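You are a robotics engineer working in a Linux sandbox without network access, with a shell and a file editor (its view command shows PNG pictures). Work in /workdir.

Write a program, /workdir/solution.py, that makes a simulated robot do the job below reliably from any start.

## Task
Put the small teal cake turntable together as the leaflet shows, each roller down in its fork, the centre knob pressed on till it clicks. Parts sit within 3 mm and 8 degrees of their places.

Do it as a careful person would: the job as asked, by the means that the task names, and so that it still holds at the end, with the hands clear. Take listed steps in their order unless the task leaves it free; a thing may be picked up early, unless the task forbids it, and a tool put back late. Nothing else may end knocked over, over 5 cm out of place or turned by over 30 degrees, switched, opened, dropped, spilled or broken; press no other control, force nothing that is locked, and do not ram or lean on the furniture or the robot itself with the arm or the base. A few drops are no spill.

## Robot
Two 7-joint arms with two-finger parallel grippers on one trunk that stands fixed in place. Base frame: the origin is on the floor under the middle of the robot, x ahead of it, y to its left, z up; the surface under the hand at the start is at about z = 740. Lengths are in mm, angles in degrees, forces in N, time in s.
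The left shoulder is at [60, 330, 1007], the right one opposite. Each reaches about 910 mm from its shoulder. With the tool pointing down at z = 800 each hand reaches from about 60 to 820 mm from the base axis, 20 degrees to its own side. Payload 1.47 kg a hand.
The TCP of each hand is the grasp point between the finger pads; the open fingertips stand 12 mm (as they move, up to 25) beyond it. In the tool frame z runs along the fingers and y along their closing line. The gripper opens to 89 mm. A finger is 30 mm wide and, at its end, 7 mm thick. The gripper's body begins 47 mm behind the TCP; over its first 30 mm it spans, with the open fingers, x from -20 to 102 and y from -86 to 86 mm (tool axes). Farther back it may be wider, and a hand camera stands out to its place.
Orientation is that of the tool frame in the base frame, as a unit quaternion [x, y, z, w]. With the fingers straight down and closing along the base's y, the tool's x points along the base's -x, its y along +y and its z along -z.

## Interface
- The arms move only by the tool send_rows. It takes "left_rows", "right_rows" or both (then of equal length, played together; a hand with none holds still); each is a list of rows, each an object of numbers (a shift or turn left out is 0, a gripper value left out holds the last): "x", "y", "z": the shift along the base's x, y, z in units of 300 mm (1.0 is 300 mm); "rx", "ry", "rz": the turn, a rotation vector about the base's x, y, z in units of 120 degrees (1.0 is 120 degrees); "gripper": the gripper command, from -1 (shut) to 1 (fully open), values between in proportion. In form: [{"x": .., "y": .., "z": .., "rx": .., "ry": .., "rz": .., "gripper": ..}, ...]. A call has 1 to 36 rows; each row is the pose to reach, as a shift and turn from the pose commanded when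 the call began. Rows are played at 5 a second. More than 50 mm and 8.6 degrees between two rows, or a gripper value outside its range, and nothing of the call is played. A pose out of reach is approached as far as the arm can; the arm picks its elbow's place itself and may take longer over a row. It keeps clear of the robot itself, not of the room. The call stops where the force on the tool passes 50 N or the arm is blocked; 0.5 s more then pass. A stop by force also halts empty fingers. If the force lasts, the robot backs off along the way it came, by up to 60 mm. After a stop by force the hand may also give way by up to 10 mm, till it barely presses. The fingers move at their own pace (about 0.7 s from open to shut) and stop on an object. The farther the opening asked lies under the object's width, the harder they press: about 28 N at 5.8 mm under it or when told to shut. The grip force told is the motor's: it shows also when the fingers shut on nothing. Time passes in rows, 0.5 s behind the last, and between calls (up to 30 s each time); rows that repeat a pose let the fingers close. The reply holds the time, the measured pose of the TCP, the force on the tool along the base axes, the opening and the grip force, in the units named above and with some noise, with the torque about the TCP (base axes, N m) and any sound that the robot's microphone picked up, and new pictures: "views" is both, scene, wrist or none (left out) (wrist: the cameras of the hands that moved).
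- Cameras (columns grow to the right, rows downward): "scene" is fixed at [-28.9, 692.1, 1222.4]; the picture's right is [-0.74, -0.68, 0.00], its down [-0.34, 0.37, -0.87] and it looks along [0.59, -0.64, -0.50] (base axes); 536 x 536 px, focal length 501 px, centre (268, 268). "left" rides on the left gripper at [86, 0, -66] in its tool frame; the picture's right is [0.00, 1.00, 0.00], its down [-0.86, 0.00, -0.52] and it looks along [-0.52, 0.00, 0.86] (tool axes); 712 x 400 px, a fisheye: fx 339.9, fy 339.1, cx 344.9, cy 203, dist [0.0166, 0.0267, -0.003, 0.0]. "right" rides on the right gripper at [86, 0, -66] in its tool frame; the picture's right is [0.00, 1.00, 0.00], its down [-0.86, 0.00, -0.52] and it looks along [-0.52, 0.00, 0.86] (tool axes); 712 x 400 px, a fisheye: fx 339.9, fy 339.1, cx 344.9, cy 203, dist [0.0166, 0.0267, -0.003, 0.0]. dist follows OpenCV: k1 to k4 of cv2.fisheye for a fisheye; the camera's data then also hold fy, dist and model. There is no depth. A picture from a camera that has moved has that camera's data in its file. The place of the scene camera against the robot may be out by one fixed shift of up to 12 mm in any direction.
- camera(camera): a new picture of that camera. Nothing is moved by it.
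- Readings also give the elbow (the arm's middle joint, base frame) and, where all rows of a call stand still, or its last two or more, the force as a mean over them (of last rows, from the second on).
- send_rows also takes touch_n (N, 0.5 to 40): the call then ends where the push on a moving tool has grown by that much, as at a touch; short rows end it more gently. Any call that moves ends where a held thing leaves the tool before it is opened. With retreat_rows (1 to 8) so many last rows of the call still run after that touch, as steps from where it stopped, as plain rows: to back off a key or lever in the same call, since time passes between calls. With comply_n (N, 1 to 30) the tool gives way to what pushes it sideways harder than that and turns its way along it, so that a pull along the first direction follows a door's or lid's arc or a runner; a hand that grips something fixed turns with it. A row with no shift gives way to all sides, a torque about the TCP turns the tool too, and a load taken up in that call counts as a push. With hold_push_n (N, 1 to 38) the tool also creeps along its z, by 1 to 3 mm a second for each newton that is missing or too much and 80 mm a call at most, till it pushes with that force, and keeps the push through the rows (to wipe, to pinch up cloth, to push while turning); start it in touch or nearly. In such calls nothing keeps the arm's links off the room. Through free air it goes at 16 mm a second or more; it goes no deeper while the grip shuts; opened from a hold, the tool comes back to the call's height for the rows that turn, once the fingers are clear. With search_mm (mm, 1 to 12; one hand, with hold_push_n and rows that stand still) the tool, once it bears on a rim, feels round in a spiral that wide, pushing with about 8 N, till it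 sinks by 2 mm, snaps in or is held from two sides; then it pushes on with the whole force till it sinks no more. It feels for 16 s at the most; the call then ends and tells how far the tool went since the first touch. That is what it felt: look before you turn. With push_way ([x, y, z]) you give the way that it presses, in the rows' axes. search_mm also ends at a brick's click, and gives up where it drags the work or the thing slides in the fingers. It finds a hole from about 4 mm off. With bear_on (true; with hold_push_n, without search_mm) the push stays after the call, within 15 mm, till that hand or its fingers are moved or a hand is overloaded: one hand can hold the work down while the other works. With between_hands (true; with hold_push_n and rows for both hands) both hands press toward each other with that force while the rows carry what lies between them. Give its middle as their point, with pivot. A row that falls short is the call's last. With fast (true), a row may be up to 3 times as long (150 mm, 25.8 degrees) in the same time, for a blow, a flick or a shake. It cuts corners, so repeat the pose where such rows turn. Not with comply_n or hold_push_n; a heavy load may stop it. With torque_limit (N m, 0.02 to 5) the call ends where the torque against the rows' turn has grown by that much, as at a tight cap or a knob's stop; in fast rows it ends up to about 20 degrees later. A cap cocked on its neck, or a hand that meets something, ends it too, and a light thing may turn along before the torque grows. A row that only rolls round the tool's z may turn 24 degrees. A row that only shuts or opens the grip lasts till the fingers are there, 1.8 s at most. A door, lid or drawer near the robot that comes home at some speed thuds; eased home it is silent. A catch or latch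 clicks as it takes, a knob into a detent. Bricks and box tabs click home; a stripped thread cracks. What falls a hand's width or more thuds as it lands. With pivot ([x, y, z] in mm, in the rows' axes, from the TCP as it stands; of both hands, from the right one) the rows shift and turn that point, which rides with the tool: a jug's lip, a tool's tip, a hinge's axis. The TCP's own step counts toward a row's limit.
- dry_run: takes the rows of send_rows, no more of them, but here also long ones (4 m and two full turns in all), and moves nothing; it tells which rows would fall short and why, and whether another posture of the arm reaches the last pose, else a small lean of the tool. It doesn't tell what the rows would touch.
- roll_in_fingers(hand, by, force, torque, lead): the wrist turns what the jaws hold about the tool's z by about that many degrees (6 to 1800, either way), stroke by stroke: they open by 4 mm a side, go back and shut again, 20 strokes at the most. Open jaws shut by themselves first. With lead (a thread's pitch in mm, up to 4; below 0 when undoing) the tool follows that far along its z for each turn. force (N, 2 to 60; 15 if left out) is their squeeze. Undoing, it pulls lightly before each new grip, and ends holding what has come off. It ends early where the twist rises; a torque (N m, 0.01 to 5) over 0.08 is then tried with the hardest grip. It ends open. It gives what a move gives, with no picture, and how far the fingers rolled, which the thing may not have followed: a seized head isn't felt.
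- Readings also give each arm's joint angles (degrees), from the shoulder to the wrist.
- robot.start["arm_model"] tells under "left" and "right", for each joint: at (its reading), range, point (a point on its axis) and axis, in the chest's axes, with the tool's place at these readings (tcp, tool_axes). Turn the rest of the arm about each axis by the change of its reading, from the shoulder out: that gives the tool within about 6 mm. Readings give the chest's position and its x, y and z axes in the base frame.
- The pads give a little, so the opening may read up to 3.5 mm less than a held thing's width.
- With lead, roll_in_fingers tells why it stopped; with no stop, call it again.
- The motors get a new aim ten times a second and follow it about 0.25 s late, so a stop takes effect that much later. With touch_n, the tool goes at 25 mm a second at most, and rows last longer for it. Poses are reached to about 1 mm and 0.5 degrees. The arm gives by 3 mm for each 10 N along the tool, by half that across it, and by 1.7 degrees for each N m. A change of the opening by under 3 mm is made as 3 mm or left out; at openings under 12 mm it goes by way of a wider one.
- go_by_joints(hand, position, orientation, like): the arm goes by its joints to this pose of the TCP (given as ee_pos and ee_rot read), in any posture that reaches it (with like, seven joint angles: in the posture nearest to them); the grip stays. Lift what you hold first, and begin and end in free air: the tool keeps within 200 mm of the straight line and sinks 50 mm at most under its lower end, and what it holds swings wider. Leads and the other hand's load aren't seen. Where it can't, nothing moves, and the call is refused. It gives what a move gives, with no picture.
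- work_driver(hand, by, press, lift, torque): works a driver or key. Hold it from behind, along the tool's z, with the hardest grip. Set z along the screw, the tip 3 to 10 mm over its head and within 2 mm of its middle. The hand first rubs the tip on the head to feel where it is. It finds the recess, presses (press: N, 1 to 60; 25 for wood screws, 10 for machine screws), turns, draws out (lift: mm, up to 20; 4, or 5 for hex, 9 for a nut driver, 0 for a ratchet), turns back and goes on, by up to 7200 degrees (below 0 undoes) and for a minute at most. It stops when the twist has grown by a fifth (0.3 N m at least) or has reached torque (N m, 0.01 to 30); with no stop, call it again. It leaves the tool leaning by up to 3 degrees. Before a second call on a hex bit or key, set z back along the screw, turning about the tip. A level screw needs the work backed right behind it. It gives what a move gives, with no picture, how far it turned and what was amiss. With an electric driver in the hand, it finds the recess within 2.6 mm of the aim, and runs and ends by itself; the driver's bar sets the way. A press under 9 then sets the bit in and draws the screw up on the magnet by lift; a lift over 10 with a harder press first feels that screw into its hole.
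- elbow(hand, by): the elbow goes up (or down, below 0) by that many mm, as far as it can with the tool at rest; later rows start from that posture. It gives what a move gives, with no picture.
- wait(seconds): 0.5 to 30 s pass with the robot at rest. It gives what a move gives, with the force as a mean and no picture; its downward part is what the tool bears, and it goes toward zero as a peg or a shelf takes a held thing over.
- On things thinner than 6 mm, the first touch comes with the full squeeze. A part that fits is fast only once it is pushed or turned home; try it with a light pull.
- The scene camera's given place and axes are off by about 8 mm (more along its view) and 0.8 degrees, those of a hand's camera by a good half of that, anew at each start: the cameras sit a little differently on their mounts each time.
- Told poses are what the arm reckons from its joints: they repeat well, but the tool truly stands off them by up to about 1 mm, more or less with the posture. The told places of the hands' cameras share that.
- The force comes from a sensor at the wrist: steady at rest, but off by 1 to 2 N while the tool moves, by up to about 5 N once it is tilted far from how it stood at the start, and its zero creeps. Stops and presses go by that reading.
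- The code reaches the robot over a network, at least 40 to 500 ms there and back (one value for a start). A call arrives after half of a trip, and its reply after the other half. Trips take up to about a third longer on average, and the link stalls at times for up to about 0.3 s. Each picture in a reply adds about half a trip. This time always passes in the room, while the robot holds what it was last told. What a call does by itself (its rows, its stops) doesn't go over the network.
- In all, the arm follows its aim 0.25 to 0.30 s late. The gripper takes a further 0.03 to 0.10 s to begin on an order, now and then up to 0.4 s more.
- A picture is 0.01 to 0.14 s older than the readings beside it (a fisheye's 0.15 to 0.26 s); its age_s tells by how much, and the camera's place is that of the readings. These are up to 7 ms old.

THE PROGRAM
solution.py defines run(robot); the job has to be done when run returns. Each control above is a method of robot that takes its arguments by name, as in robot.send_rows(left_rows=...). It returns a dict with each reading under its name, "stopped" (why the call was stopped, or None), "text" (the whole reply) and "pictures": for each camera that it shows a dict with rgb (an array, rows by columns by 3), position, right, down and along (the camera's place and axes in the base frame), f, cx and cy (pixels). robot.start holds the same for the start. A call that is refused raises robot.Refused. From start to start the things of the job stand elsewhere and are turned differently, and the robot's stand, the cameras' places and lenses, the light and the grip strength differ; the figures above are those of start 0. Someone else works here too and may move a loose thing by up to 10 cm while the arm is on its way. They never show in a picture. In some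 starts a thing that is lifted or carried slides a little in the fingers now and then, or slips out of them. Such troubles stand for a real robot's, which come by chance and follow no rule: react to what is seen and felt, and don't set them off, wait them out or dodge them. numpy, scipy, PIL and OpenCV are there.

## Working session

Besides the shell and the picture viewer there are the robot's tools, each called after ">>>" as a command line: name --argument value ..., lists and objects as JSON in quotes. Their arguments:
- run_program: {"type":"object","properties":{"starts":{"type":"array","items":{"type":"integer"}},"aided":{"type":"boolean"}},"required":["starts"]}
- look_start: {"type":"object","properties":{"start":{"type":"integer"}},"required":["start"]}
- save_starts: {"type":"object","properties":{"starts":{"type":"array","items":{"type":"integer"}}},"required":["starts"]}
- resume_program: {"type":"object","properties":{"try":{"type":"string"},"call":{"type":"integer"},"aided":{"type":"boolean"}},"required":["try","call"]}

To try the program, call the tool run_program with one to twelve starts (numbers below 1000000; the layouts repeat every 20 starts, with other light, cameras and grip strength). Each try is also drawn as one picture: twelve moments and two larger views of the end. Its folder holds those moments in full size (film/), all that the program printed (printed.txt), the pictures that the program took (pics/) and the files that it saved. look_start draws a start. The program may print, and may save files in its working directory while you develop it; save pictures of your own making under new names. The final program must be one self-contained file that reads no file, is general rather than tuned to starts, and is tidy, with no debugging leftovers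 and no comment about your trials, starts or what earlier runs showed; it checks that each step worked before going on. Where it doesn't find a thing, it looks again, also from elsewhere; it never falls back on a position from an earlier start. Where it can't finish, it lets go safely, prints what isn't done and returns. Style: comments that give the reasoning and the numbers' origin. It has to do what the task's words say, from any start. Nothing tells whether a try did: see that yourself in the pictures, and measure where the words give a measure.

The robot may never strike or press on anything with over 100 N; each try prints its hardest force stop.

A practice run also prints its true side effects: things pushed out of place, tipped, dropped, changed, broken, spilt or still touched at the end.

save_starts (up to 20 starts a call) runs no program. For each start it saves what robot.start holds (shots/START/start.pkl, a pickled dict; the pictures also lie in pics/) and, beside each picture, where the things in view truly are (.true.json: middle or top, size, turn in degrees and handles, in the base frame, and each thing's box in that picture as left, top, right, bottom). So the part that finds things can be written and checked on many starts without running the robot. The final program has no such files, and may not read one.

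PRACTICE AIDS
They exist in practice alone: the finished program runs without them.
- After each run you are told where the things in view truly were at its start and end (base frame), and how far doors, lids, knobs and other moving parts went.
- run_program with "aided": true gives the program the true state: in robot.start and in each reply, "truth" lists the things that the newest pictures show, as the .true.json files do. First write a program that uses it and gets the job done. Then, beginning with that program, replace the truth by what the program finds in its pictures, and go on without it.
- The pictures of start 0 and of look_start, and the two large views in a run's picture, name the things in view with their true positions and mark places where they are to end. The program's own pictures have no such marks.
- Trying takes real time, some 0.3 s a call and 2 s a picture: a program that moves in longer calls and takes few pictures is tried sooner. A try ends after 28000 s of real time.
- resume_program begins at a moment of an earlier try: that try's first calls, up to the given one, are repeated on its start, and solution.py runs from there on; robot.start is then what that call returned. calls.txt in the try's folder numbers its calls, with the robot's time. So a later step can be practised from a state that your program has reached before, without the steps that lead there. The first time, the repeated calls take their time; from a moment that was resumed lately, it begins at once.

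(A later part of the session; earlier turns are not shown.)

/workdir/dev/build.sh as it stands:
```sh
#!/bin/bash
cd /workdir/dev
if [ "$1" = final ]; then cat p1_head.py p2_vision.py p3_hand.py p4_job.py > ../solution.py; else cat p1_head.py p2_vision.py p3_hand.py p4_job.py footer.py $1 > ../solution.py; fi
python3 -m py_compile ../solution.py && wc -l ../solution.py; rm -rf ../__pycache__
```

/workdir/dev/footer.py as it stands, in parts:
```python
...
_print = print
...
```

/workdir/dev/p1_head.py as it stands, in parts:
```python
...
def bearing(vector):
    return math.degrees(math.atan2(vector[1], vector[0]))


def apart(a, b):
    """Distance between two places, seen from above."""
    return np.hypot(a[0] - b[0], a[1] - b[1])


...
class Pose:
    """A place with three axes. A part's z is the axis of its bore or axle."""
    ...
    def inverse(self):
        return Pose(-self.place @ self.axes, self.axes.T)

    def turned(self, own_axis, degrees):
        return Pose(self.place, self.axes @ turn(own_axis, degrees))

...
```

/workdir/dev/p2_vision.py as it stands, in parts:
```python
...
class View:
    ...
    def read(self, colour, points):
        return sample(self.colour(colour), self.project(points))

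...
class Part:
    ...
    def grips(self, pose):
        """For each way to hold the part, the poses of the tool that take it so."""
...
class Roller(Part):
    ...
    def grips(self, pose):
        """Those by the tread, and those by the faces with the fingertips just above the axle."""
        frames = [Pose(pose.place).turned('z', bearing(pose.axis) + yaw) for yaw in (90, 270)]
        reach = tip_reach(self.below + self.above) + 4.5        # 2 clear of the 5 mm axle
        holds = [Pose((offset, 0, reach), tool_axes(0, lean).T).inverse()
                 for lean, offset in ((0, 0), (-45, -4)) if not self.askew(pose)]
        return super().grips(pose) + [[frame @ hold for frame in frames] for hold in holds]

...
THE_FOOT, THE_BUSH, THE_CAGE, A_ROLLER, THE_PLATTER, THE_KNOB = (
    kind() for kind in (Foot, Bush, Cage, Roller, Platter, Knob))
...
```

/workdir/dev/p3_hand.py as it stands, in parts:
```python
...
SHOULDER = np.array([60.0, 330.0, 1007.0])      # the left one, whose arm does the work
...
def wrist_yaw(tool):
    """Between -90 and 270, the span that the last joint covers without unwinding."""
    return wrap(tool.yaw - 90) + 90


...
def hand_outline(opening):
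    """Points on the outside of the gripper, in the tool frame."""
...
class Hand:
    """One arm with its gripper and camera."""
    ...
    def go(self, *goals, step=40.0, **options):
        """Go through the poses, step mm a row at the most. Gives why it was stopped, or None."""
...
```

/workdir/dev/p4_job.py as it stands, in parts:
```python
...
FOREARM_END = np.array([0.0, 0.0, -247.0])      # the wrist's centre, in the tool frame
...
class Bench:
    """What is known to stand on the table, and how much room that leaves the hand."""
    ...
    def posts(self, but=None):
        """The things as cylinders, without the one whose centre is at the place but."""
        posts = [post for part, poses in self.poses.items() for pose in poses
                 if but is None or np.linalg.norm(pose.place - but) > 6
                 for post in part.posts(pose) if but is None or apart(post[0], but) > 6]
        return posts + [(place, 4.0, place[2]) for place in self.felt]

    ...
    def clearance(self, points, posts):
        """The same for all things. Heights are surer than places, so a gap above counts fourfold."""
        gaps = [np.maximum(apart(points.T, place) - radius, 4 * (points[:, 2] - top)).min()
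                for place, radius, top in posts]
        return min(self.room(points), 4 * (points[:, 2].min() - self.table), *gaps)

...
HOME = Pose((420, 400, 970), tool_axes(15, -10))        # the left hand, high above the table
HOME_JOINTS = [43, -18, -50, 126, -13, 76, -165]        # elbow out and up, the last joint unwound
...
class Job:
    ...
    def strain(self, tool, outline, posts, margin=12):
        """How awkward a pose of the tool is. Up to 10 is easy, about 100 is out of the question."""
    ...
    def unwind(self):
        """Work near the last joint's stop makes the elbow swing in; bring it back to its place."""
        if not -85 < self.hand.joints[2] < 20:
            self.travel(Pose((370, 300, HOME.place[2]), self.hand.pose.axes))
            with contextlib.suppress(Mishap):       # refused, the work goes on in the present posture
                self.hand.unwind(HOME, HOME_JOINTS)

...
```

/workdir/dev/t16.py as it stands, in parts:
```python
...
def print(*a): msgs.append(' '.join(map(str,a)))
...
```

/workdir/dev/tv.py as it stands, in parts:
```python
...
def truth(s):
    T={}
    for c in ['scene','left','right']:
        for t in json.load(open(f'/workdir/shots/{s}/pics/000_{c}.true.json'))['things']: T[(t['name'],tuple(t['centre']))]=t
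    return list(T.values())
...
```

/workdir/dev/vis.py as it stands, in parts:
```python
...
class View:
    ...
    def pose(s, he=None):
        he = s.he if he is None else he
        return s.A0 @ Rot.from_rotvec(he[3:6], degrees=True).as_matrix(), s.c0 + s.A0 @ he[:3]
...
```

```bash
cd /workdir; sed -n 836,868p runs/026_start30/log.txt | cut -c1-220; echo; sed -n 340,380p runs/026_start30/log.txt | cut -c1-220; grep -n "calibrated" runs/026_start30/log.txt
```

```text
1401.8 l n10  at [407.2 307.6 905.7] yaw 65 lean 0 f [-0.1  0.1  0.3] w 88.8 j [-10, -20, 13, 147, 5, 52, -116] 
    view 281
1406.1 l n11  at [468.2 207.4 837.4] yaw 5 lean -0 f [0.1 0.2 0.2] w 88.8 j [0, 4, 16, 136, -1, 40, -158] 
    view 282
1409.4 l n7  at [432.3 204.2 827.5] yaw 5 lean 24 f [0.1 0.3 0.1] w 88.8 j [-17, -9, 34, 160, -38, 7, -121] 
    view 283
1412.5 l n5  at [452.6 202.8 832.6] yaw 11 lean 12 f [0.3 0.  0.4] w 88.8 j [-2, -3, 22, 149, -12, 24, -139] 
    view 284
##   found knob [476.9 208.1 747.7 tilt 111 to 11 yaw 10]
##   grip room -15 yaw 11 lean 61 [-6.   0.  19.4]
1415.0 l n1  at [452.  202.8 832.4] yaw 11 lean 12 f [-0.1  0.2  0.3] w 32.0 j [-2, -3, 22, 149, -12, 24, -139] 
1418.0 l n12  at [488.6 212.  793.3] yaw 11 lean -50 f [1.3 2.1 4.8] w 32.3 j [-4, 49, 16, 81, 5, 98, -159] 
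    view 285
##   pick knob [-2.6  0.6  0. ] 0.0 0.03
## Trying again: the knob is no longer there
1420.7 l n4  at [487.8 210.2 848.3] yaw 11 lean -50 f [-0.5  0.   0.1] w 32.0 j [-5, 44, 18, 81, 6, 103, -157] 
1423.4 l n10  at [450.6  91.9 898. ] yaw 25 lean -0 f [0.1 0.3 0.1] w 32.0 j [7, 3, 24, 126, -1, 52, -123] 
1424.8 l n1  at [450.8  92.  897.9] yaw 25 lean -0 f [0.  0.3 0.1] w 88.8 j [7, 3, 24, 126, -1, 52, -123] 
    view 286
1428.8 l n10  at [469.4  77.2 898.3] yaw 75 lean -0 f [0.  0.2 0.3] w 88.8 j [10, 7, 22, 121, -3, 53, -71] 
    view 287
##   follow platter [0.9 2.5 0. ] 0.0 0.04
1431.7 l n5  at [467.8  71.8 924.7] yaw 75 lean 0 f [-0.1  0.2  0.4] w 88.8 j [10, 5, 22, 118, -3, 57, -71] 
    view 288
1435.6 l n10  at [444.8  89.7 925. ] yaw 25 lean 0 f [0.  0.2 0.2] w 88.8 j [9, 0, 23, 125, 0, 56, -123] 
    view 289
1439.1 l n6  at [487.5 127.7 924.3] yaw 25 lean -0 f [-0.1  0.   0. ] w 88.8 j [6, 3, 20, 120, -1, 56, -129] 
    view 290
1443.0 l n10  at [510.3 108.8 924.5] yaw 75 lean -0 f [0.  0.2 0.2] w 88.8 j [9, 9, 18, 114, -3, 58, -77] 
    view 291
##   found platter [518.5 141.5 792.0 tilt 21 to 39 yaw 66]
## Trying again: the turntable has been moved
1446.4 l n6  at [521.  114.3 898.1] yaw 95 lean 0 f [0.  0.2 0.2] w 88.8 j [10, 12, 16, 114, -4, 54, -57] 

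## platter  460
464.2 l n15  at [457.2 353.9 891.9] yaw 55 lean -0 f [ 0.   0.  -0.2] w 88.8 j [48, -12, -50, 138, -12, 50, -119] 
    view 72
468.2 l n10  at [485.9 348.9 891.4] yaw 105 lean 0 f [-0.2  0.2  0. ] w 88.8 j [44, -3, -46, 133, -3, 50, -75] 
    view 73
##   found platter [476.7 381.7 758.8 tilt 0 to -31 yaw -22]
##   grip room 88 yaw 158 lean -35 [-13.7   0.   19.8]
470.9 l n1  at [485.8 348.9 891.4] yaw 105 lean 0 f [-0.2  0.2  0. ] w 43.5 j [44, -3, -46, 133, -3, 50, -75] 
474.1 l n12  at [476.6 381.7 810.3] yaw 158 lean -35 f [0.1 0.2 0. ] w 43.5 j [83, -29, -92, 158, 41, -12, -82] 
    view 74
##   pick platter [ 0.  -0.5  0. ] 0.0 0.96
476.2 l n1  at [476.2 381.4 804.9] yaw 158 lean -35 f [ 0.2  0.2 -0.1] w 43.5 j [85, -30, -94, 158, 41, -14, -82] 
478.0 l n6 {'touch_n': 6} at [476.5 381.2 783.2] yaw 158 lean -35 f [0.  0.1 0.1] w 43.5 j [92, -36, -102, 158, 38, -19, -84] 
479.6 l n1  at [476.4 381.5 783.9] yaw 158 lean -35 f [-0.1  0.1  2.9] w 33.9 j [92, -36, -102, 158, 39, -19, -84] 
480.6 l n2  at [476.3 381.5 808.5] yaw 158 lean -35 f [ 0.1  0.3 -2.7] w 33.9 j [84, -29, -93, 158, 40, -12, -81] 
484.8 l n17  at [476.2 105.  856.1] yaw 50 lean -35 f [-0.5  0.  -2.3] w 33.9 j [138, -39, -115, 115, -3, 59, -107] 
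    view 75
##   has_slid platter [ 0.2  0.  -0.2] 0.2 0.94
##   has_slid platter [ 0.2  0.  -0.2] 0.3 0.94
490.3 l n18 {'touch_n': 6} at [476.1 105.  816.3] yaw 50 lean -35 f [-1.   1.3  1.1] w 33.9 j [140, -44, -118, 116, -6, 55, -108] 
##   lowered [-0.2  0.2 -0.6] [-1.   1.3  1.1]
491.4 l n1  at [476.  105.  815.4] yaw 50 lean -35 f [-0.1  0.2  0.1] w 43.5 j [141, -43, -119, 116, -5, 55, -108] 
492.6 l n3  at [476.4 105.1 848. ] yaw 50 lean -35 f [ 0.   0.3 -0.3] w 43.5 j [138, -40, -115, 115, -4, 58, -107] 
496.1 l n14  at [369.9 300.  969.9] yaw 50 lean -35 f [ 0.   0.1 -0.1] w 43.5 j [68, -34, -69, 129, -2, 84, -121] 
497.7 l n0 joints at [419.8 400.1 970.4] yaw 15 lean -10 f [-0.1  0.  -0.1] w 43.5 j [42, -18, -49, 127, -12, 76, -165] 
501.6 l n16  at [450.9  92.8 897.8] yaw 25 lean 0 f [0.1 0.2 0. ] w 43.5 j [56, 2, -25, 126, 1, 51, -125] 
503.1 l n1  at [450.8  92.9 897.8] yaw 25 lean 0 f [ 0.2  0.1 -0.1] w 88.3 j [56, 2, -25, 126, 2, 51, -125] 
    view 76
507.0 l n10  at [469.   77.7 898.1] yaw 75 lean 0 f [ 0.3  0.1 -0.1] w 88.3 j [56, 7, -25, 121, 4, 52, -76] 
    view 77
##   on_spindle platter [ 0.5 -0.3  0.1] 0.2 0.9
##   follow platter [ 0. -0. -0.] 0.0 0.91
##   on_spindle knob [0. 0. 0.] 0.0 0.0
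## knob  508
510.9 l n9  at [475.1 200.3 837.8] yaw 85 lean 0 f [ 0.3  0.2 -0.1] w 88.3 j [48, 6, -30, 134, 4, 41, -81] 
    view 78
514.8 l n10  at [470.1 203.4 838. ] yaw 35 lean -0 f [ 0.1  0.2 -0.2] w 88.3 j [43, 4, -26, 136, 3, 40, -130] 
    view 79
518.4 l n8  at [381.5 163.6 905.8] yaw 25 lean 0 f [-0.1  0.  -0.1] w 88.3 j [47, -17, -19, 144, -7, 52, -122] 
    view 80
522.4 l n10  at [416.4 134.5 906.1] yaw 75 lean -0 f [ 0.1  0.1 -0.2] w 88.3 j [42, -8, -13, 136, -2, 52, -75] 
49:## calibrated [-2.52  1.35  7.44  0.52  0.03 -0.3 ] [476.0 104.5 761.1 tilt 0 to 0 yaw -0] leaflet [650.0 286.0 740.8 tilt 0 to 0 yaw 0] wall 121 {'foot': 1, 'bush': 1, 'cage': 1, 'roller': 0, 'platter': 1, 'knob': 1}
```

```bash
cd /workdir; grep -n "platter  " runs/026_start38/log.txt | head; n=$(grep -n "## platter  " runs/026_start38/log.txt | head -1 | cut -d: -f1); sed -n "$n,$((n+60))p" runs/026_start38/log.txt | cut -c1-230
```

```text
277:## platter  408
## platter  408
412.5 l n14  at [485.3 384.6 890.7] yaw 65 lean -0 f [-0.1  0.1 -0.3] w 88.9 j [40, -3, -47, 132, -2, 50, -120] 
    view 54
416.8 l n10  at [514.2 384.8 891.2] yaw 115 lean 0 f [-0.1  0.4 -0.5] w 88.9 j [39, 5, -46, 126, 4, 51, -75] 
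    view 55
##   found platter [499.8 415.4 758.3 tilt 0 to -58 yaw 74]
##   grip room 48 yaw 254 lean -35 [-13.7   0.   19.8]
419.9 l n1  at [514.1 384.7 891.2] yaw 115 lean 0 f [ 0.   0.2 -0.5] w 44.0 j [39, 5, -46, 126, 4, 51, -75] 
425.2 l n22  at [499.3 415.3 810.2] yaw 255 lean -35 f [ 0.3  0.4 -0.7] w 44.0 j [35, 12, -36, 138, -54, 34, 121] 
    view 56
##   pick platter [-0.1  0.   0.1] 0.0 0.92
427.8 l n1  at [499.4 415.3 803.9] yaw 254 lean -35 f [ 0.1  0.4 -0.3] w 44.0 j [35, 13, -36, 139, -55, 32, 122] 
429.9 l n6 {'touch_n': 6} at [499.8 415.2 782.4] yaw 254 lean -35 f [ 0.   0.3 -0.3] w 44.0 j [34, 18, -36, 138, -55, 29, 124] 
431.9 l n1  at [499.8 414.4 783.8] yaw 254 lean -35 f [-0.6  0.5  2.4] w 34.1 j [34, 17, -36, 138, -55, 29, 124] 
433.1 l n2  at [499.7 415.  807.2] yaw 254 lean -35 f [-0.1  0.1 -3.2] w 34.1 j [35, 13, -36, 138, -54, 33, 121] 
438.6 l n22  at [509.7 209.4 857.7] yaw 89 lean -35 f [ 0.   0.5 -3.2] w 34.1 j [-37, 46, 48, 94, -176, -52, 88] 
440.8 l n7  at [512.  159.6 856.4] yaw 50 lean -35 f [-0.1  0.  -2.6] w 34.1 j [-5, 61, 28, 57, -173, -82, 61] 
    view 57
##   has_slid platter [0.2 0.7 0.6] 0.3 0.95
##   has_slid platter [0.2 0.7 0.7] 0.3 0.93
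446.9 l n18 {'touch_n': 6} at [512.  159.2 816.2] yaw 50 lean -35 f [ 0.1  0.5 -1.3] w 34.1 j [2, 62, 8, 59, -158, -80, 50] 
##   lowered [ 0.1 -0.5 -0.5] [ 0.1  0.5 -1.3]
448.0 l n1  at [512.1 159.1 815.3] yaw 50 lean -35 f [-0.1  0.8 -0.1] w 43.6 j [2, 62, 8, 59, -158, -80, 50] 
449.4 l n3  at [511.8 159.4 847.7] yaw 50 lean -35 f [ 0.   0.6 -0.2] w 43.6 j [3, 59, 8, 59, -157, -83, 51] 
451.8 l n8  at [488.9 143.2 898.1] yaw 35 lean 0 f [ 0.1  0.6 -0.3] w 43.6 j [35, 34, -19, 84, -169, -64, 50] 
453.8 l n1  at [489.1 143.2 898.1] yaw 35 lean 0 f [ 0.   0.7 -0.4] w 88.9 j [35, 34, -18, 84, -169, -64, 50] 
    view 58
458.2 l n10  at [508.8 131.8 897.8] yaw 85 lean 0 f [ 0.3  0.4 -0.6] w 88.9 j [46, 43, -39, 76, -153, -70, 90] 
    view 59
##   on_spindle platter [0.6 0.1 0.4] 0.2 0.9
##   follow platter [-0.  0. -0.] 0.0 0.9
##   on_spindle knob [0. 0. 0.] 0.0 0.0
## knob  459
462.6 l n9  at [543.8 259.3 837. ] yaw 95 lean -0 f [ 0.1  0.4 -0.5] w 88.9 j [31, 46, -40, 82, -148, -63, 80] 
    view 60
466.9 l n10  at [537.4 262.5 837.2] yaw 45 lean 0 f [ 0.   0.6 -0.5] w 88.9 j [26, 42, -30, 84, -157, -60, 36] 
    view 61
470.9 l n7  at [504.7 254.2 905.4] yaw 45 lean 0 f [ 0.1  0.6 -0.6] w 88.9 j [32, 32, -34, 89, -161, -64, 40] 
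    view 62
475.3 l n10  at [546.3 238.6 905.1] yaw 95 lean 0 f [ 0.1  0.4 -0.5] w 88.9 j [34, 45, -45, 74, -149, -73, 85] 
    view 63
479.6 l n9  at [406.9 231.7 904.8] yaw 95 lean 0 f [ 0.1  0.6 -0.5] w 88.9 j [58, 17, -50, 113, -164, -57, 95] 
    view 64
483.9 l n10  at [364.4 246.5 905.7] yaw 45 lean -0 f [-0.1  0.4 -0.5] w 88.9 j [57, 5, -44, 123, -176, -53, 56] 
    view 65
488.9 l n12  at [502.8 100.3 905.7] yaw 25 lean 0 f [-0.1  0.6 -0.3] w 88.9 j [45, 42, -32, 72, -158, -72, 38] 
    view 66
493.2 l n10  at [537.2  70.9 905. ] yaw 75 lean 0 f [-0.1  0.6 -0.4] w 88.9 j [43, 58, -43, 48, -144, -84, 87] 
    view 67
499.3 l n19  at [617.6 302.9 905.5] yaw 85 lean -0 f [ 0.2  0.1 -0.9] w 88.9 j [11, 69, -49, 27, -135, -92, 76] left hand out of reach, approached as far as the arm can: row 16 (row 16: joint 6 at its end (1 is at the shoulder); s
## Trying again: the arm fell short
503.2 l n15  at [513.8 131.6 898.6] yaw 95 lean 0 f [-0.1  0.5 -0.7] w 88.9 j [52, 48, -54, 76, -142, -74, 93] 
    view 68
507.6 l n10  at [534.4 143.6 898.4] yaw 145 lean 0 f [-0.1  0.4 -0.4] w 88.9 j [51, 56, -64, 71, -131, -80, 137] 
    view 69
##   follow platter [ 0.1  0.1 -0.1] 0.0 0.9
##   on_spindle knob [-0.1  0.1  3.7] 0.0 0.0
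## knob  509
510.8 l n7  at [571.3 104.1 902.5] yaw 139 lean -0 f [ 0.2  0.4 -1.1] w 88.9 j [33, 71, -61, 26, -124, -95, 149] left hand out of reach, approached as far as the arm can: row 4 (row 4: joint 6 at its end (1 is at the shoulder); sh
## Trying again: the arm fell short
515.9 l n21  at [483.9 161.6 898.7] yaw -5 lean -0 f [ 0.   0.4 -0.3] w 88.9 j [42, 33, -32, 88, -161, -64, 2] 
```

```bash
cd /workdir; python3 - <<'E'
import glob,re
for f in sorted(glob.glob('runs/02[1-9]_start*/log.txt')):
    L=open(f).read().split('\n')
    for i,l in enumerate(L):
        if l.startswith('##   pick platter'):
            a=[x for x in L[i:i+25] if 'touch_n' in x][:2]
            print(f[5:16], ' || '.join(re.sub(r".*at \[(.*?)\] yaw (\S+) lean (\S+).* j (\[.*?\]).*", r"\1 y\2 \4", x) for x in a))
E
cat dev/t16.py
python3 - <<'E'
exec(open('/workdir/dev/tv.py').read())
for s in range(40):
    T=truth(s)
    g=lambda n:[t for t in T if n in t['name']]
    if s==0: print([t['name'] for t in T])
    try:
        f=g('foot')[0]; k=g('knob')[0]; p=g('platter')[0]
        print(s, np.round(f['centre']), 'knob', np.round(k['centre']), round(apart(f['centre'],k['centre'])), 'platter', np.round(p['centre']), p.get('turn', p.get('yaw')))
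    except Exception as e: print(s,e)
E
```

```text
026_start23 465.3 468.3 782.2 y184 [94, -32, -111, 159, 31, -30, -58] || 471.  164.8 816.1 y50 [127, -48, -112, 119, -14, 59, -107]
026_start24 512.1 343.2 782.3 y179 [63, 24, -56, 141, 131, 16, -114] || 491.5 112.3 816.3 y50 [49, 33, -41, 109, 52, 77, -148]
026_start26 418.2 364.8 782.5 y-0 [122, -44, -120, 116, -34, 83, -156] || 469.  117.9 816.8 y50 [138, -42, -118, 118, -5, 55, -110]
026_start30 476.5 381.2 783.2 y158 [92, -36, -102, 158, 38, -19, -84] || 476.1 105.  816.3 y50 [140, -44, -118, 116, -6, 55, -108]
026_start37 517.9 324.5 782.8 y181 [65, 26, -54, 139, 134, 12, -111] || 493.3  96.7 816.9 y50 [50, 34, -40, 108, 53, 76, -146]
026_start38 499.8 415.2 782.4 y254 [34, 18, -36, 138, -55, 29, 124] || 512.  159.2 816.2 y50 [2, 62, 8, 59, -158, -80, 50]
# offline planner check with a kinematic mock hand
from tv import *
import sys
exec(open('p3_hand.py').read()+open('p4_job.py').read())
_p=print; msgs=[]; DEBUG=len(sys.argv)<3
def print(*a): msgs.append(' '.join(map(str,a)))
class Mock:
    def __init__(s,job): s.job=job; s.aim=s.pose=HOME; s.opening=OPEN; s.least=99; s.rows=0; s.swing=99; s.far=0
    def move(s,*goals,step=40,**o):
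        for g in goals:
            s.rows+=len(between(s.aim,g,step))
            for t in between(s.aim,g,2):
                s.least=min(s.least,s.true.room(t(dense(s.opening))))
                w=t(FOREARM_END)-SHOULDER; s.swing=min(s.swing,wrist_yaw(t)-bearing(w)); s.far=max(s.far,np.linalg.norm(w))
            s.aim=s.pose=g
    def grip(s,o): s.opening=o
    def look(s): return None
_d={}
def dense(o):
    if o not in _d: _d[o]=hand_outline(o)
    return _d[o]
names={'bronze bush':THE_BUSH,'roller cage':THE_CAGE,'turntable roller':A_ROLLER,'small platter':THE_PLATTER,'centre knob':THE_KNOB}
for s in map(int,sys.argv[1:]):
    T=truth(s); L=[t for t in T if t['name']=='turntable leaflet'][0]
    fr=Pose((*L['centre'][:2],740)).turned('z',L['yaw']+90)@Pose((-72.5,210,0))
    ft=[t for t in T if t['name']=='turntable foot'][0]
    job=Job.__new__(Job); job.part=job.held=None; job.mishaps=0; job.hand=h=Mock(job)
    job.bench=b=h.true=Bench(Pose((*ft['centre'][:2],760.3)),fr)
    for t in T:
        p=names.get(t['name'])
        if p is A_ROLLER: b.note(p,b.rested(p,Pose(t['centre'],turn('ZY',(t['yaw']+90,90)))))
        elif p: b.note(p,Pose((*t['centre'][:2],740+p.below)).turned('z',t['yaw']))
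    out=[]; t0=time.time()
    for p in [THE_BUSH,THE_CAGE]+[A_ROLLER]*5+[THE_PLATTER,THE_KNOB]:
        h.least=h.swing=99; h.far=0
        job.look_at(b.foot.place+15*Z,220)
        pose=min(b.poses[p],key=lambda q:apart(q.place,b.foot.place))
        job.look_at(pose.place,175+0.6*p.radius); l1,sw1=h.least,h.swing; h.least=h.swing=99
        seat=job.forks()[5-len(b.poses[p])] if p is A_ROLLER else b.seat(p)
        held=job.choose_grip(p,pose,seat); tool=pose@held.inverse()
        job.travel(tool+28*Z,p.width_in(held)+10); h.move(tool); h.grip(p.width_in(held)); job.part,job.held=p,held; b.forget(p,pose.place); job.rise()
        st,tl=job.placing(p,held,seat); job.travel(tl+(SPINDLE_H+10+p.below-p.seat)*Z); h.move(tl)
        job.part=None; h.grip(p.width_in(held)+10)
        if p is not A_ROLLER: b.note(p,tl@held)
        job.rise()
        roll=math.degrees(math.asin(tool.axes[2,1])); lean=upright_lean(p,held)
        out.append(f"{p.name[0]}:look{l1:.0f}/{sw1:.0f} room{h.least:.0f}/{h.swing:.0f}"+(f" L{lean:.0f}o{held.place[0]:.0f}r{roll:.0f}" if abs(roll)+abs(lean)+abs(held.place[0])>1 and p is not THE_PLATTER else '')+('F' if by_faces(held) else '')+(f' far{h.far:.0f}' if h.far>680 else ''))
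    _p(s,' | '.join(out),f'rows {h.rows} {time.time()-t0:.0f}s')
['turntable foot', 'bronze bush', 'roller cage', 'turntable roller', 'turntable roller', 'turntable roller', 'turntable roller', 'turntable roller', 'small platter', 'centre knob', 'turntable leaflet', 'cocoa tin', 'silicone seal', 'roller holder', 'nozzle holder', 'star nozzle']
0 [503. 128. 771.] knob [485.   5. 747.] 124 platter [457. 342. 749.] 100.0
1 [590. 142. 771.] knob [441. -78. 747.] 266 platter [556. 357. 749.] 174.0
2 [521.  56. 771.] knob [405.  64. 747.] 116 platter [498. 362. 749.] -162.0
3 [470. 165. 771.] knob [362. 337. 747.] 203 platter [465. 468. 749.] -86.0
4 [491. 112. 771.] knob [374.  13. 747.] 153 platter [512. 344. 749.] -92.0
5 [443. 152. 771.] knob [311. 140. 747.] 133 platter [393. 382. 749.] -172.0
6 [469. 117. 771.] knob [340. 145. 747.] 132 platter [418. 364. 749.] -89.0
7 [456.  69. 771.] knob [484. -50. 747.] 122 platter [450. 342. 749.] 82.0
8 [504. 123. 771.] knob [391. -84. 747.] 236 platter [448. 353. 749.] 64.0
9 [389.  43. 771.] knob [503. -13. 747.] 127 platter [391. 289. 749.] -95.0
10 [459.  53. 771.] knob [475. 208. 747.] 156 platter [476. 381. 749.] 68.0
11 [516.  80. 771.] knob [608. -42. 747.] 153 platter [488. 322. 749.] -100.0
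12 [517.  87. 771.] knob [582. 443. 747.] 362 platter [493. 289. 749.] -1.0
13 [427.  82. 771.] knob [309. -83. 747.] 203 platter [381. 357. 749.] 95.0
14 [517. 109. 771.] knob [514. -37. 747.] 146 platter [522. 352. 749.] -178.0
15 [509.  58. 771.] knob [381. 108. 747.] 137 platter [491. 308. 749.] -97.0
16 [447. 112. 771.] knob [378. -62. 747.] 187 platter [485. 328. 749.] 72.0
17 [492.  97. 771.] knob [373. 163. 747.] 136 platter [518. 326. 749.] -90.0
18 [511. 158. 771.] knob [543. 267. 747.] 114 platter [499. 415. 749.] 164.0
19 [414. 118. 771.] knob [267.  69. 747.] 155 platter [376. 391. 749.] -175.0
20 [503. 128. 771.] knob [485.   5. 747.] 124 platter [457. 342. 749.] 100.0
21 [590. 142. 771.] knob [441. -78. 747.] 266 platter [556. 357. 749.] 174.0
22 [521.  57. 771.] knob [405.  64. 747.] 116 platter [497. 362. 749.] -162.0
23 [470. 165. 771.] knob [362. 337. 747.] 203 platter [465. 468. 749.] -86.0
24 [491. 112. 771.] knob [374.  13. 747.] 153 platter [512. 344. 749.] -92.0
25 [443. 152. 771.] knob [311. 140. 747.] 133 platter [393. 382. 749.] -172.0
26 [469. 118. 771.] knob [340. 146. 747.] 132 platter [418. 365. 749.] -89.0
27 [456.  68. 771.] knob [484. -50. 747.] 121 platter [450. 341. 749.] 82.0
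28 [504. 123. 771.] knob [391. -84. 747.] 236 platter [448. 354. 749.] 64.0
29 [389.  43. 771.] knob [503. -13. 747.] 127 platter [391. 289. 749.] -95.0
30 [459.  54. 771.] knob [475. 208. 747.] 155 platter [475. 381. 749.] 68.0
31 [516.  80. 771.] knob [608. -42. 747.] 153 platter [488. 322. 749.] -100.0
32 [517.  87. 771.] knob [582. 442. 747.] 361 platter [493. 289. 749.] -1.0
33 [427.  82. 771.] knob [309. -83. 747.] 203 platter [381. 357. 749.] 95.0
34 [517. 109. 771.] knob [514. -37. 747.] 146 platter [522. 352. 749.] -178.0
35 [509.  58. 771.] knob [381. 109. 747.] 138 platter [490. 309. 749.] -97.0
36 [447. 112. 771.] knob [378. -62. 747.] 187 platter [485. 328. 749.] 72.0
37 [492.  98. 771.] knob [373. 163. 747.] 136 platter [518. 326. 749.] -89.0
38 [511. 158. 771.] knob [543. 267. 747.] 114 platter [499. 415. 749.] 164.0
39 [414. 118. 771.] knob [267.  69. 747.] 155 platter [376. 391. 749.] -175.0
```

```bash
cd /workdir/dev; grep "calibrated" ../runs/026_start38/log.txt; cat > t22.py <<'E'
from tv import *
import sys
exec(open('p3_hand.py').read()+open('p4_job.py').read())
for s in range(20):
    T=truth(s); L=[t for t in T if t['name']=='turntable leaflet'][0]
    fr=Pose((*L['centre'][:2],740)).turned('z',L['yaw']+90)@Pose((-72.5,210,0))
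    g=lambda n:[t for t in T if t['name']==n][0]
    job=Job.__new__(Job); job.part=job.held=None; job.mishaps=0
    job.bench=b=Bench(Pose((*g('turntable foot')['centre'][:2],760.3)),fr)
    t=g('small platter'); pose=Pose((*t['centre'][:2],758)).turned('z',t['yaw']-90)
    out=[]
    for tool in THE_PLATTER.grips(pose)[0]:
        o=hand_outline(44); w=tool(FOREARM_END)-SHOULDER
        out.append(f"yaw {wrist_yaw(tool):.0f} swing {wrist_yaw(tool)-bearing(w):.0f} r {np.hypot(*w[:2]):.0f} clr {b.clearance(tool(o),b.posts(pose.place)):.0f} strain {job.strain(tool,o,b.posts(pose.place)):.1f}")
    print(s, fr.place[:2], round(L['yaw']+90), ' | '.join(out), g('cocoa tin')['centre'], g('cocoa tin')['size'])
E
python3 t22.py
```

```text
## calibrated [-7.59  0.39  2.44 -0.42  0.42 -0.25] [511.2 158.9 760.6 tilt 0 to 0 yaw 0] leaflet [625.8 226.5 740.3 tilt 0 to 0 yaw 3] wall 121 {'foot': 1, 'bush': 1, 'cage': 1, 'roller': 4, 'platter': 1, 'knob': 1}
0 [646.5 235. ] 0 yaw 10 swing 6 r 538 clr 57 strain 4.1 | yaw 190 swing 193 r 258 clr 57 strain 15.5 [382.0, 580.0, 804.0] [86.0, 86.0, 128.0]
1 [696.5 235. ] 0 yaw 84 swing 66 r 538 clr 53 strain 0.2 | yaw 264 swing 277 r 495 clr 57 strain 217.2 [432.0, 580.0, 804.0] [86.0, 86.0, 128.0]
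2 [626.5 187. ] 0 yaw 108 swing 85 r 428 clr 8 strain 9.0 | yaw -72 swing -60 r 493 clr 57 strain 145.2 [382.0, 580.0, 804.0] [86.0, 86.0, 128.0]
3 [595.5 322. ] 0 yaw 184 swing 158 r 293 clr 57 strain 3.9 | yaw 4 swing -11 r 566 clr 57 strain 19.9 [332.0, 680.0, 804.0] [86.0, 86.0, 128.0]
4 [646.5 235. ] 0 yaw 178 swing 175 r 311 clr 57 strain 4.6 | yaw -2 swing -3 r 594 clr 53 strain 10.5 [382.0, 580.0, 804.0] [86.0, 86.0, 128.0]
5 [546.5 285. ] 0 yaw 98 swing 66 r 368 clr 55 strain 0.3 | yaw -82 swing -68 r 364 clr 57 strain 247.0 [282.0, 630.0, 804.0] [86.0, 86.0, 128.0]
6 [574.61 228.92] 3 yaw 181 swing 173 r 218 clr 57 strain 181.4 | yaw 1 swing -3 r 501 clr 57 strain 10.8 [332.0, 630.0, 804.0] [86.0, 86.0, 128.0]
7 [564.85 198.7 ] 1 yaw -8 swing -7 r 530 clr 43 strain 15.0 | yaw 172 swing 165 r 252 clr 57 strain 26.8 [332.0, 580.0, 804.0] [86.0, 86.0, 128.0]
8 [646.5 235. ] 0 yaw -26 swing -22 r 517 clr 57 strain 36.9 | yaw 154 swing 136 r 274 clr 57 strain 3.0 [382.0, 580.0, 804.0] [86.0, 86.0, 128.0]
9 [543.18 220.23] -1 yaw 175 swing 184 r 192 clr 57 strain 411.9 | yaw -5 swing 1 r 475 clr 46 strain 6.9 [282.0, 580.0, 804.0] [86.0, 86.0, 128.0]
10 [646.5 285. ] 0 yaw -22 swing -22 r 547 clr 57 strain 37.1 | yaw 158 swing 138 r 303 clr 57 strain 3.1 [382.0, 630.0, 804.0] [86.0, 86.0, 128.0]
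11 [646.5 235. ] 0 yaw 170 swing 167 r 289 clr 57 strain 4.3 | yaw -10 swing -7 r 569 clr 55 strain 14.5 [382.0, 580.0, 804.0] [86.0, 86.0, 128.0]
12 [637.18 228.23] -1 yaw 269 swing 292 r 468 clr 57 strain 311.5 | yaw 89 swing 76 r 447 clr 57 strain 0.6 [382.0, 580.0, 804.0] [86.0, 86.0, 128.0]
13 [546.5 235. ] 0 yaw 5 swing 0 r 464 clr 57 strain 7.9 | yaw 185 swing 180 r 180 clr 57 strain 541.0 [282.0, 580.0, 804.0] [86.0, 86.0, 128.0]
14 [646.5 235. ] 0 yaw 92 swing 72 r 485 clr 55 strain 0.5 | yaw -88 swing -74 r 482 clr 57 strain 331.7 [382.0, 580.0, 804.0] [86.0, 86.0, 128.0]
15 [643.59 204.51] -3 yaw 173 swing 174 r 290 clr 57 strain 4.6 | yaw -7 swing -3 r 573 clr 51 strain 10.7 [382.0, 580.0, 804.0] [86.0, 86.0, 128.0]
16 [629.85 256.7 ] 1 yaw -18 swing -13 r 562 clr 43 strain 23.0 | yaw 162 swing 154 r 293 clr 57 strain 3.8 [382.0, 630.0, 804.0] [86.0, 86.0, 128.0]
17 [646.5 235. ] 0 yaw 180 swing 181 r 316 clr 57 strain 4.8 | yaw 0 swing 0 r 600 clr 41 strain 7.7 [382.0, 580.0, 804.0] [86.0, 86.0, 128.0]
18 [626.22 224.34] 2 yaw 74 swing 49 r 527 clr -12 strain 287.8 | yaw 254 swing 261 r 403 clr 48 strain 81.0 [382.0, 630.0, 804.0] [86.0, 86.0, 128.0]
19 [546.5 235. ] 0 yaw 95 swing 61 r 365 clr 19 strain 0.1 | yaw -85 swing -71 r 338 clr 57 strain 291.3 [282.0, 580.0, 804.0] [86.0, 86.0, 128.0]
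```

```bash
cd /workdir; grep -n " 44[0-9]\.\| 45[0-9]\." runs/026_start38/calls.txt | cut -c1-150; head -3 runs/026_start38/calls.txt; ls runs/026_start38; cat dev/ex22.py
```

```text
252:252 440.8 s send_rows
253:253 442.0 s wait
254:254 442.2 s camera
255:255 446.9 s send_rows
256:256 448.0 s send_rows
257:257 449.4 s send_rows
258:258 451.8 s send_rows
259:259 453.8 s send_rows
260:260 455.0 s wait
261:261 455.2 s camera
262:262 458.2 s send_rows
263:263 459.4 s wait
264:264 459.6 s camera
1 3.5 s send_rows
2 10.8 s go_by_joints
3 11.8 s send_rows
calls.txt
film
film.png
log.txt
pics
printed.txt
solution.py
views.pkl

# ---- experiment: forced drops in mid-carry
_insert, _send, _armed, _rng = Job.insert, Hand.send, [], []
DROPS = {THE_BUSH: [(15, 80), (0, 50)], THE_CAGE: [(60, 120), (15, 70)], A_ROLLER: [(0, 50), (-25, 25)], THE_PLATTER: [(90, 150), (10, 80)], THE_KNOB: [(20, 100)]}
def insert(job, seat):
    if not _rng: _rng.append(np.random.default_rng(int(abs(job.bench.foot.place[0]) * 1000)))
    if DROPS[job.part]:
        _armed[:] = [job, seat.place, _rng[0].uniform(*DROPS[job.part].pop(0))]
    try: return _insert(job, seat)
    finally: _armed.clear()
def send(hand, rows, **o):
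    if _armed and 'x' in rows[0] and not o:
        job, place, dist = _armed
        at = [hand.aim.place + 300 * np.array([r['x'], r['y'], r['z']]) for r in rows]
        ks = [k for k, p in enumerate(at) if apart(p, place) < max(dist, 0) + 12]
        if ks:
            _armed.clear(); k = ks[0]
            rows = [dict(r) for r in (rows + rows[-1:] * 3)[:k + 3]]
            for r in rows[max(0, k - 1):]: r['gripper'] = (job.part.width + 12) / 44.5 - 1
            _send(hand, rows); _send(hand, [{'gripper': (job.part.width - 7) / 44.5 - 1}])
            return f'FORCED DROP of {job.part.name} at {dist:.0f}'
    return _send(hand, rows, **o)
Job.insert, Hand.send = insert, send
```

View /workdir/start0/pics/000_scene.png

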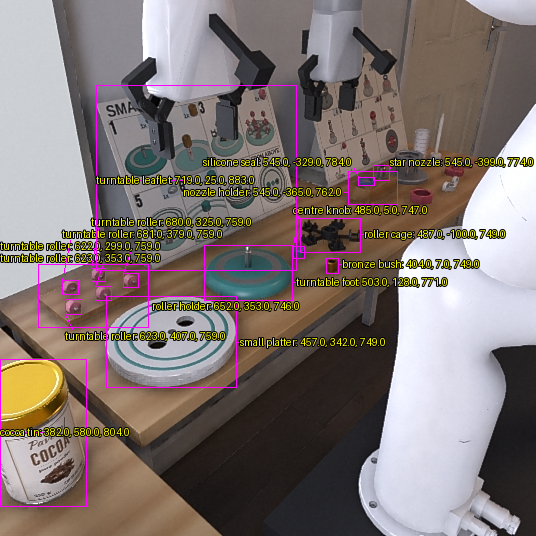

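```bash
cd /workdir; cat > dev/ex24.py <<'E'


def run(robot):
    hand = Hand(robot, 'left')
    _print(robot.start['arm_model']['left'] if 'arm_model' in robot.start else 'no model')
    _print(hand.joints)
    _print(hand.go(Pose((370, 300, 970), hand.pose.axes)), hand.joints)
    try:
        hand.unwind(HOME, HOME_JOINTS)
    except Mishap as m: _print(m)
    _print(hand.joints, hand.pose.place, hand.reply['text'][-300:])
E
dev/build.sh ex24.py
```

```text
1459 ../solution.py
```

>>> resume_program --try "026_start38" --call 257

```text
start 38: the program ran to its end; ended at 457 s after 2 calls; force stops 0; side effects: none; picture: runs/027_start38/film.png
truly, at the start (base frame, mm): turntable foot middle [511.0, 158.0, 771.0], turned -91.0 degrees; bronze bush middle [386.0, 262.0, 749.0], turned 130.0 degrees; roller cage middle [484.0, -66.0, 749.0], turned -84.0 degrees; turntable roller middle [661.0, 437.0, 759.0], turned -90.0 degrees; turntable roller middle [661.0, 383.0, 759.0], turned -90.0 degrees; turntable roller middle [660.0, 329.0, 759.0], turned -90.0 degrees; turntable roller middle [719.0, 410.0, 759.0], turned -90.0 degrees; turntable roller middle [719.0, 356.0, 759.0], turned -90.0 degrees; small platter middle [499.0, 415.0, 749.0], turned 164.0 degrees; centre knob middle [543.0, 267.0, 747.0], turned -179.0 degrees; turntable leaflet middle [706.0, 17.0, 883.0], turned -88.0 degrees; cocoa tin middle [382.0, 630.0, 804.0], turned -90.0 degrees; silicone seal middle [545.0, -279.0, 784.0], turned -90.0 degrees; roller holder middle [690.0, 384.0, 746.0], turned -90.0 degrees; choc spread jar middle [622.0, 680.0, 796.0], turned -90.0 degrees; nozzle holder middle [545.0, -315.0, 762.0], turned -90.0 degrees
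truly, at the end (base frame, mm): turntable foot middle [511.0, 158.0, 771.0], turned -91.0 degrees; bronze bush middle [511.0, 158.0, 769.0], turned 121.0 degrees; roller cage middle [512.0, 157.0, 769.0], turned -62.0 degrees; turntable roller middle [475.0, 121.0, 771.0], turned -45.0 degrees; turntable roller middle [518.0, 210.0, 771.0], turned 171.0 degrees; turntable roller middle [562.0, 168.0, 771.0], turned -81.0 degrees; turntable roller middle [535.0, 113.0, 771.0], turned 27.0 degrees; turntable roller middle [464.0, 182.0, 771.0], turned 63.0 degrees; small platter middle [511.0, 159.0, 782.0], turned -40.0 degrees; centre knob middle [543.0, 267.0, 747.0], turned -179.0 degrees; cocoa tin middle [382.0, 630.0, 804.0], turned -90.0 degrees; finger grip middle [415.0, -480.0, 753.0], turned -90.0 degrees; nozzle ring middle [435.0, -360.0, 751.0], turned -90.0 degrees; roller holder middle [689.0, 384.0, 746.0], turned -90.0 degrees; star nozzle middle [545.0, -349.0, 774.0], turned -90.0 degrees; syringe stand middle [540.0, -480.0, 772.0], turned -90.0 degrees
{'at': [-51.64, -20.93, 32.5, 114.81, 11.15, 83.22, 157.79], 'range': [[-175.0, 175.0], [-116.0, 118.0], [-175.0, 175.0], [-3.0, 181.0], [-175.0, 175.0], [-95.0, 178.0], [-175.0, 175.0]], 'point': [[60.0, 330.0, 0.0], [60.0, 330.0, 0.0], [-5.0, 247.9, 273.7], [42.8, 262.8, 289.5], [371.6, 381.0, 324.5], [371.6, 381.0, 324.5], [442.0, 409.7, 227.5]], 'axis': [[0.0, 0.0, -1.0], [-0.7841, 0.6206, 0.0], [0.2217, 0.2801, -0.934], [-0.3499, 0.9169, 0.1919], [-0.9192, -0.3755, 0.1183], [-0.3782, 0.9257, -0.0001], [0.0001, 0.0002, 1.0]], 'slides': [False, False, False, False, False, False, False], 'tcp': [442.0, 409.7, 77.7], 'tool_axes': [[-1.0, -0.0002, 0.0001], [-0.0002, 1.0, -0.0002], [-0.0001, -0.0002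, -1.0]]}
[2.8, 59.2, 7.6, 58.8, -157.3, -82.8, 50.7]
None [-14.9, 19.6, 4.1, 104.9, -159.8, -84.0, 32.1]
[43.7, -19.0, -49.8, 127.0, -12.9, 75.8, -163.9] [420.4 400.1 970. ] : [0.0, 0.2, 0.0]
right_torque: [-0.03, 0.0, 0.0]
right_grip_width: 88.9
right_grip_force: 0.1
right_joint angles: [12.6, -42.0, -22.5, 134.2, -14.9, 85.7, -153.5]
right_elbow: [-92.1, -384.9, 1257.0]
chest position: [0.2, -0.0, 1007.0]
chest axes: [[1.0, 0.0, 0.0], [0.0, 1.0, 0.0], [0.0, 0.0, 1.0]]
```

```bash
cd /workdir/dev; python3 - <<'E'
exec(open('/workdir/dev/tv.py').read())
for s in range(20):
    T=truth(s)+truth(s+20); L=[t for t in T if t['name']=='turntable leaflet'][0]
    fr=Pose((*L['centre'][:2],740)).turned('z',L['yaw']+90)@Pose((-72.5,210,0))
    o={t['name']:(fr.inverse()(np.array(t['centre'])).round().astype(int).tolist(), t['size']) for t in T if fr.inverse()(np.array(t['centre']))[1]>240 and 'platter' not in t['name']}
    print(s,o)
E
```

```text
0 {'cocoa tin': ([-264, 345, 64], [86.0, 86.0, 128.0])}
1 {'cocoa tin': ([-264, 345, 64], [86.0, 86.0, 128.0]), 'choc spread jar': ([-24, 395, 56], [78.0, 78.0, 112.0]), 'birthday candle': ([-200, 493, 48], [14.0, 14.0, 81.0]), 'cake pillar': ([-148, 507, 58], [14.0, 14.0, 104.0])}
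2 {'cocoa tin': ([-244, 393, 64], [86.0, 86.0, 128.0]), 'choc spread jar': ([-4, 443, 56], [78.0, 78.0, 112.0]), 'birthday candle': ([-180, 541, 48], [14.0, 14.0, 81.0])}
3 {'cocoa tin': ([-264, 358, 64], [86.0, 86.0, 128.0]), 'choc spread jar': ([-24, 408, 56], [78.0, 78.0, 112.0]), 'birthday candle': ([-200, 506, 48], [14.0, 14.0, 81.0])}
4 {'cocoa tin': ([-264, 345, 64], [86.0, 86.0, 128.0]), 'choc spread jar': ([-24, 395, 56], [78.0, 78.0, 112.0]), 'birthday candle': ([-200, 493, 48], [14.0, 14.0, 81.0])}
5 {'cocoa tin': ([-264, 345, 64], [86.0, 86.0, 128.0]), 'choc spread jar': ([-24, 395, 56], [78.0, 78.0, 112.0]), 'cake pillar': ([-148, 507, 58], [14.0, 14.0, 104.0]), 'birthday candle': ([-200, 493, 48], [14.0, 14.0, 81.0])}
6 {'cocoa tin': ([-221, 413, 64], [86.0, 86.0, 128.0]), 'choc spread jar': ([21, 451, 56], [78.0, 78.0, 112.0]), 'birthday candle': ([-150, 558, 48], [14.0, 14.0, 81.0]), 'cake pillar': ([-97, 569, 58], [14.0, 14.0, 104.0])}
7 {'cocoa tin': ([-226, 385, 64], [86.0, 86.0, 128.0]), 'choc spread jar': ([15, 431, 56], [78.0, 78.0, 112.0]), 'birthday candle': ([-160, 532, 48], [14.0, 14.0, 81.0])}
8 {'cocoa tin': ([-264, 345, 64], [86.0, 86.0, 128.0]), 'choc spread jar': ([-24, 395, 56], [78.0, 78.0, 112.0]), 'birthday candle': ([-200, 539, 48], [14.0, 14.0, 81.0]), 'cake pillar': ([-148, 507, 58], [14.0, 14.0, 104.0])}
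9 {'choc spread jar': ([-28, 409, 56], [78.0, 78.0, 112.0]), 'cocoa tin': ([-267, 355, 64], [86.0, 86.0, 128.0]), 'cake pillar': ([-154, 519, 58], [14.0, 14.0, 104.0]), 'birthday candle': ([-206, 504, 48], [14.0, 14.0, 81.0])}
10 {'cocoa tin': ([-264, 345, 64], [86.0, 86.0, 128.0])}
11 {'cocoa tin': ([-264, 345, 64], [86.0, 86.0, 128.0]), 'choc spread jar': ([-24, 395, 56], [78.0, 78.0, 112.0]), 'cake pillar': ([-148, 507, 58], [14.0, 14.0, 104.0]), 'birthday candle': ([-200, 493, 48], [14.0, 14.0, 81.0])}
12 {'cocoa tin': ([-261, 347, 64], [86.0, 86.0, 128.0]), 'choc spread jar': ([-22, 401, 56], [78.0, 78.0, 112.0])}
13 {'cocoa tin': ([-264, 345, 64], [86.0, 86.0, 128.0]), 'choc spread jar': ([-24, 395, 56], [78.0, 78.0, 112.0]), 'birthday candle': ([-200, 493, 48], [14.0, 14.0, 81.0])}
14 {'cocoa tin': ([-264, 345, 64], [86.0, 86.0, 128.0]), 'choc spread jar': ([-24, 395, 56], [78.0, 78.0, 112.0]), 'birthday candle': ([-200, 493, 48], [14.0, 14.0, 81.0])}
15 {'cocoa tin': ([-281, 361, 64], [86.0, 86.0, 128.0]), 'choc spread jar': ([-44, 424, 56], [78.0, 78.0, 112.0]), 'birthday candle': ([-225, 512, 48], [14.0, 14.0, 81.0])}
16 {'cocoa tin': ([-241, 378, 64], [86.0, 86.0, 128.0]), 'choc spread jar': ([0, 423, 56], [78.0, 78.0, 112.0])}
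17 {'cocoa tin': ([-264, 345, 64], [86.0, 86.0, 128.0])}
18 {'cocoa tin': ([-230, 414, 64], [86.0, 86.0, 128.0]), 'choc spread jar': ([12, 456, 56], [78.0, 78.0, 112.0]), 'birthday candle': ([-161, 560, 48], [14.0, 14.0, 81.0])}
19 {'cocoa tin': ([-264, 345, 64], [86.0, 86.0, 128.0]), 'choc spread jar': ([-24, 395, 56], [78.0, 78.0, 112.0]), 'cake pillar': ([-148, 507, 58], [14.0, 14.0, 104.0]), 'birthday candle': ([-200, 493, 48], [14.0, 14.0, 81.0])}
```

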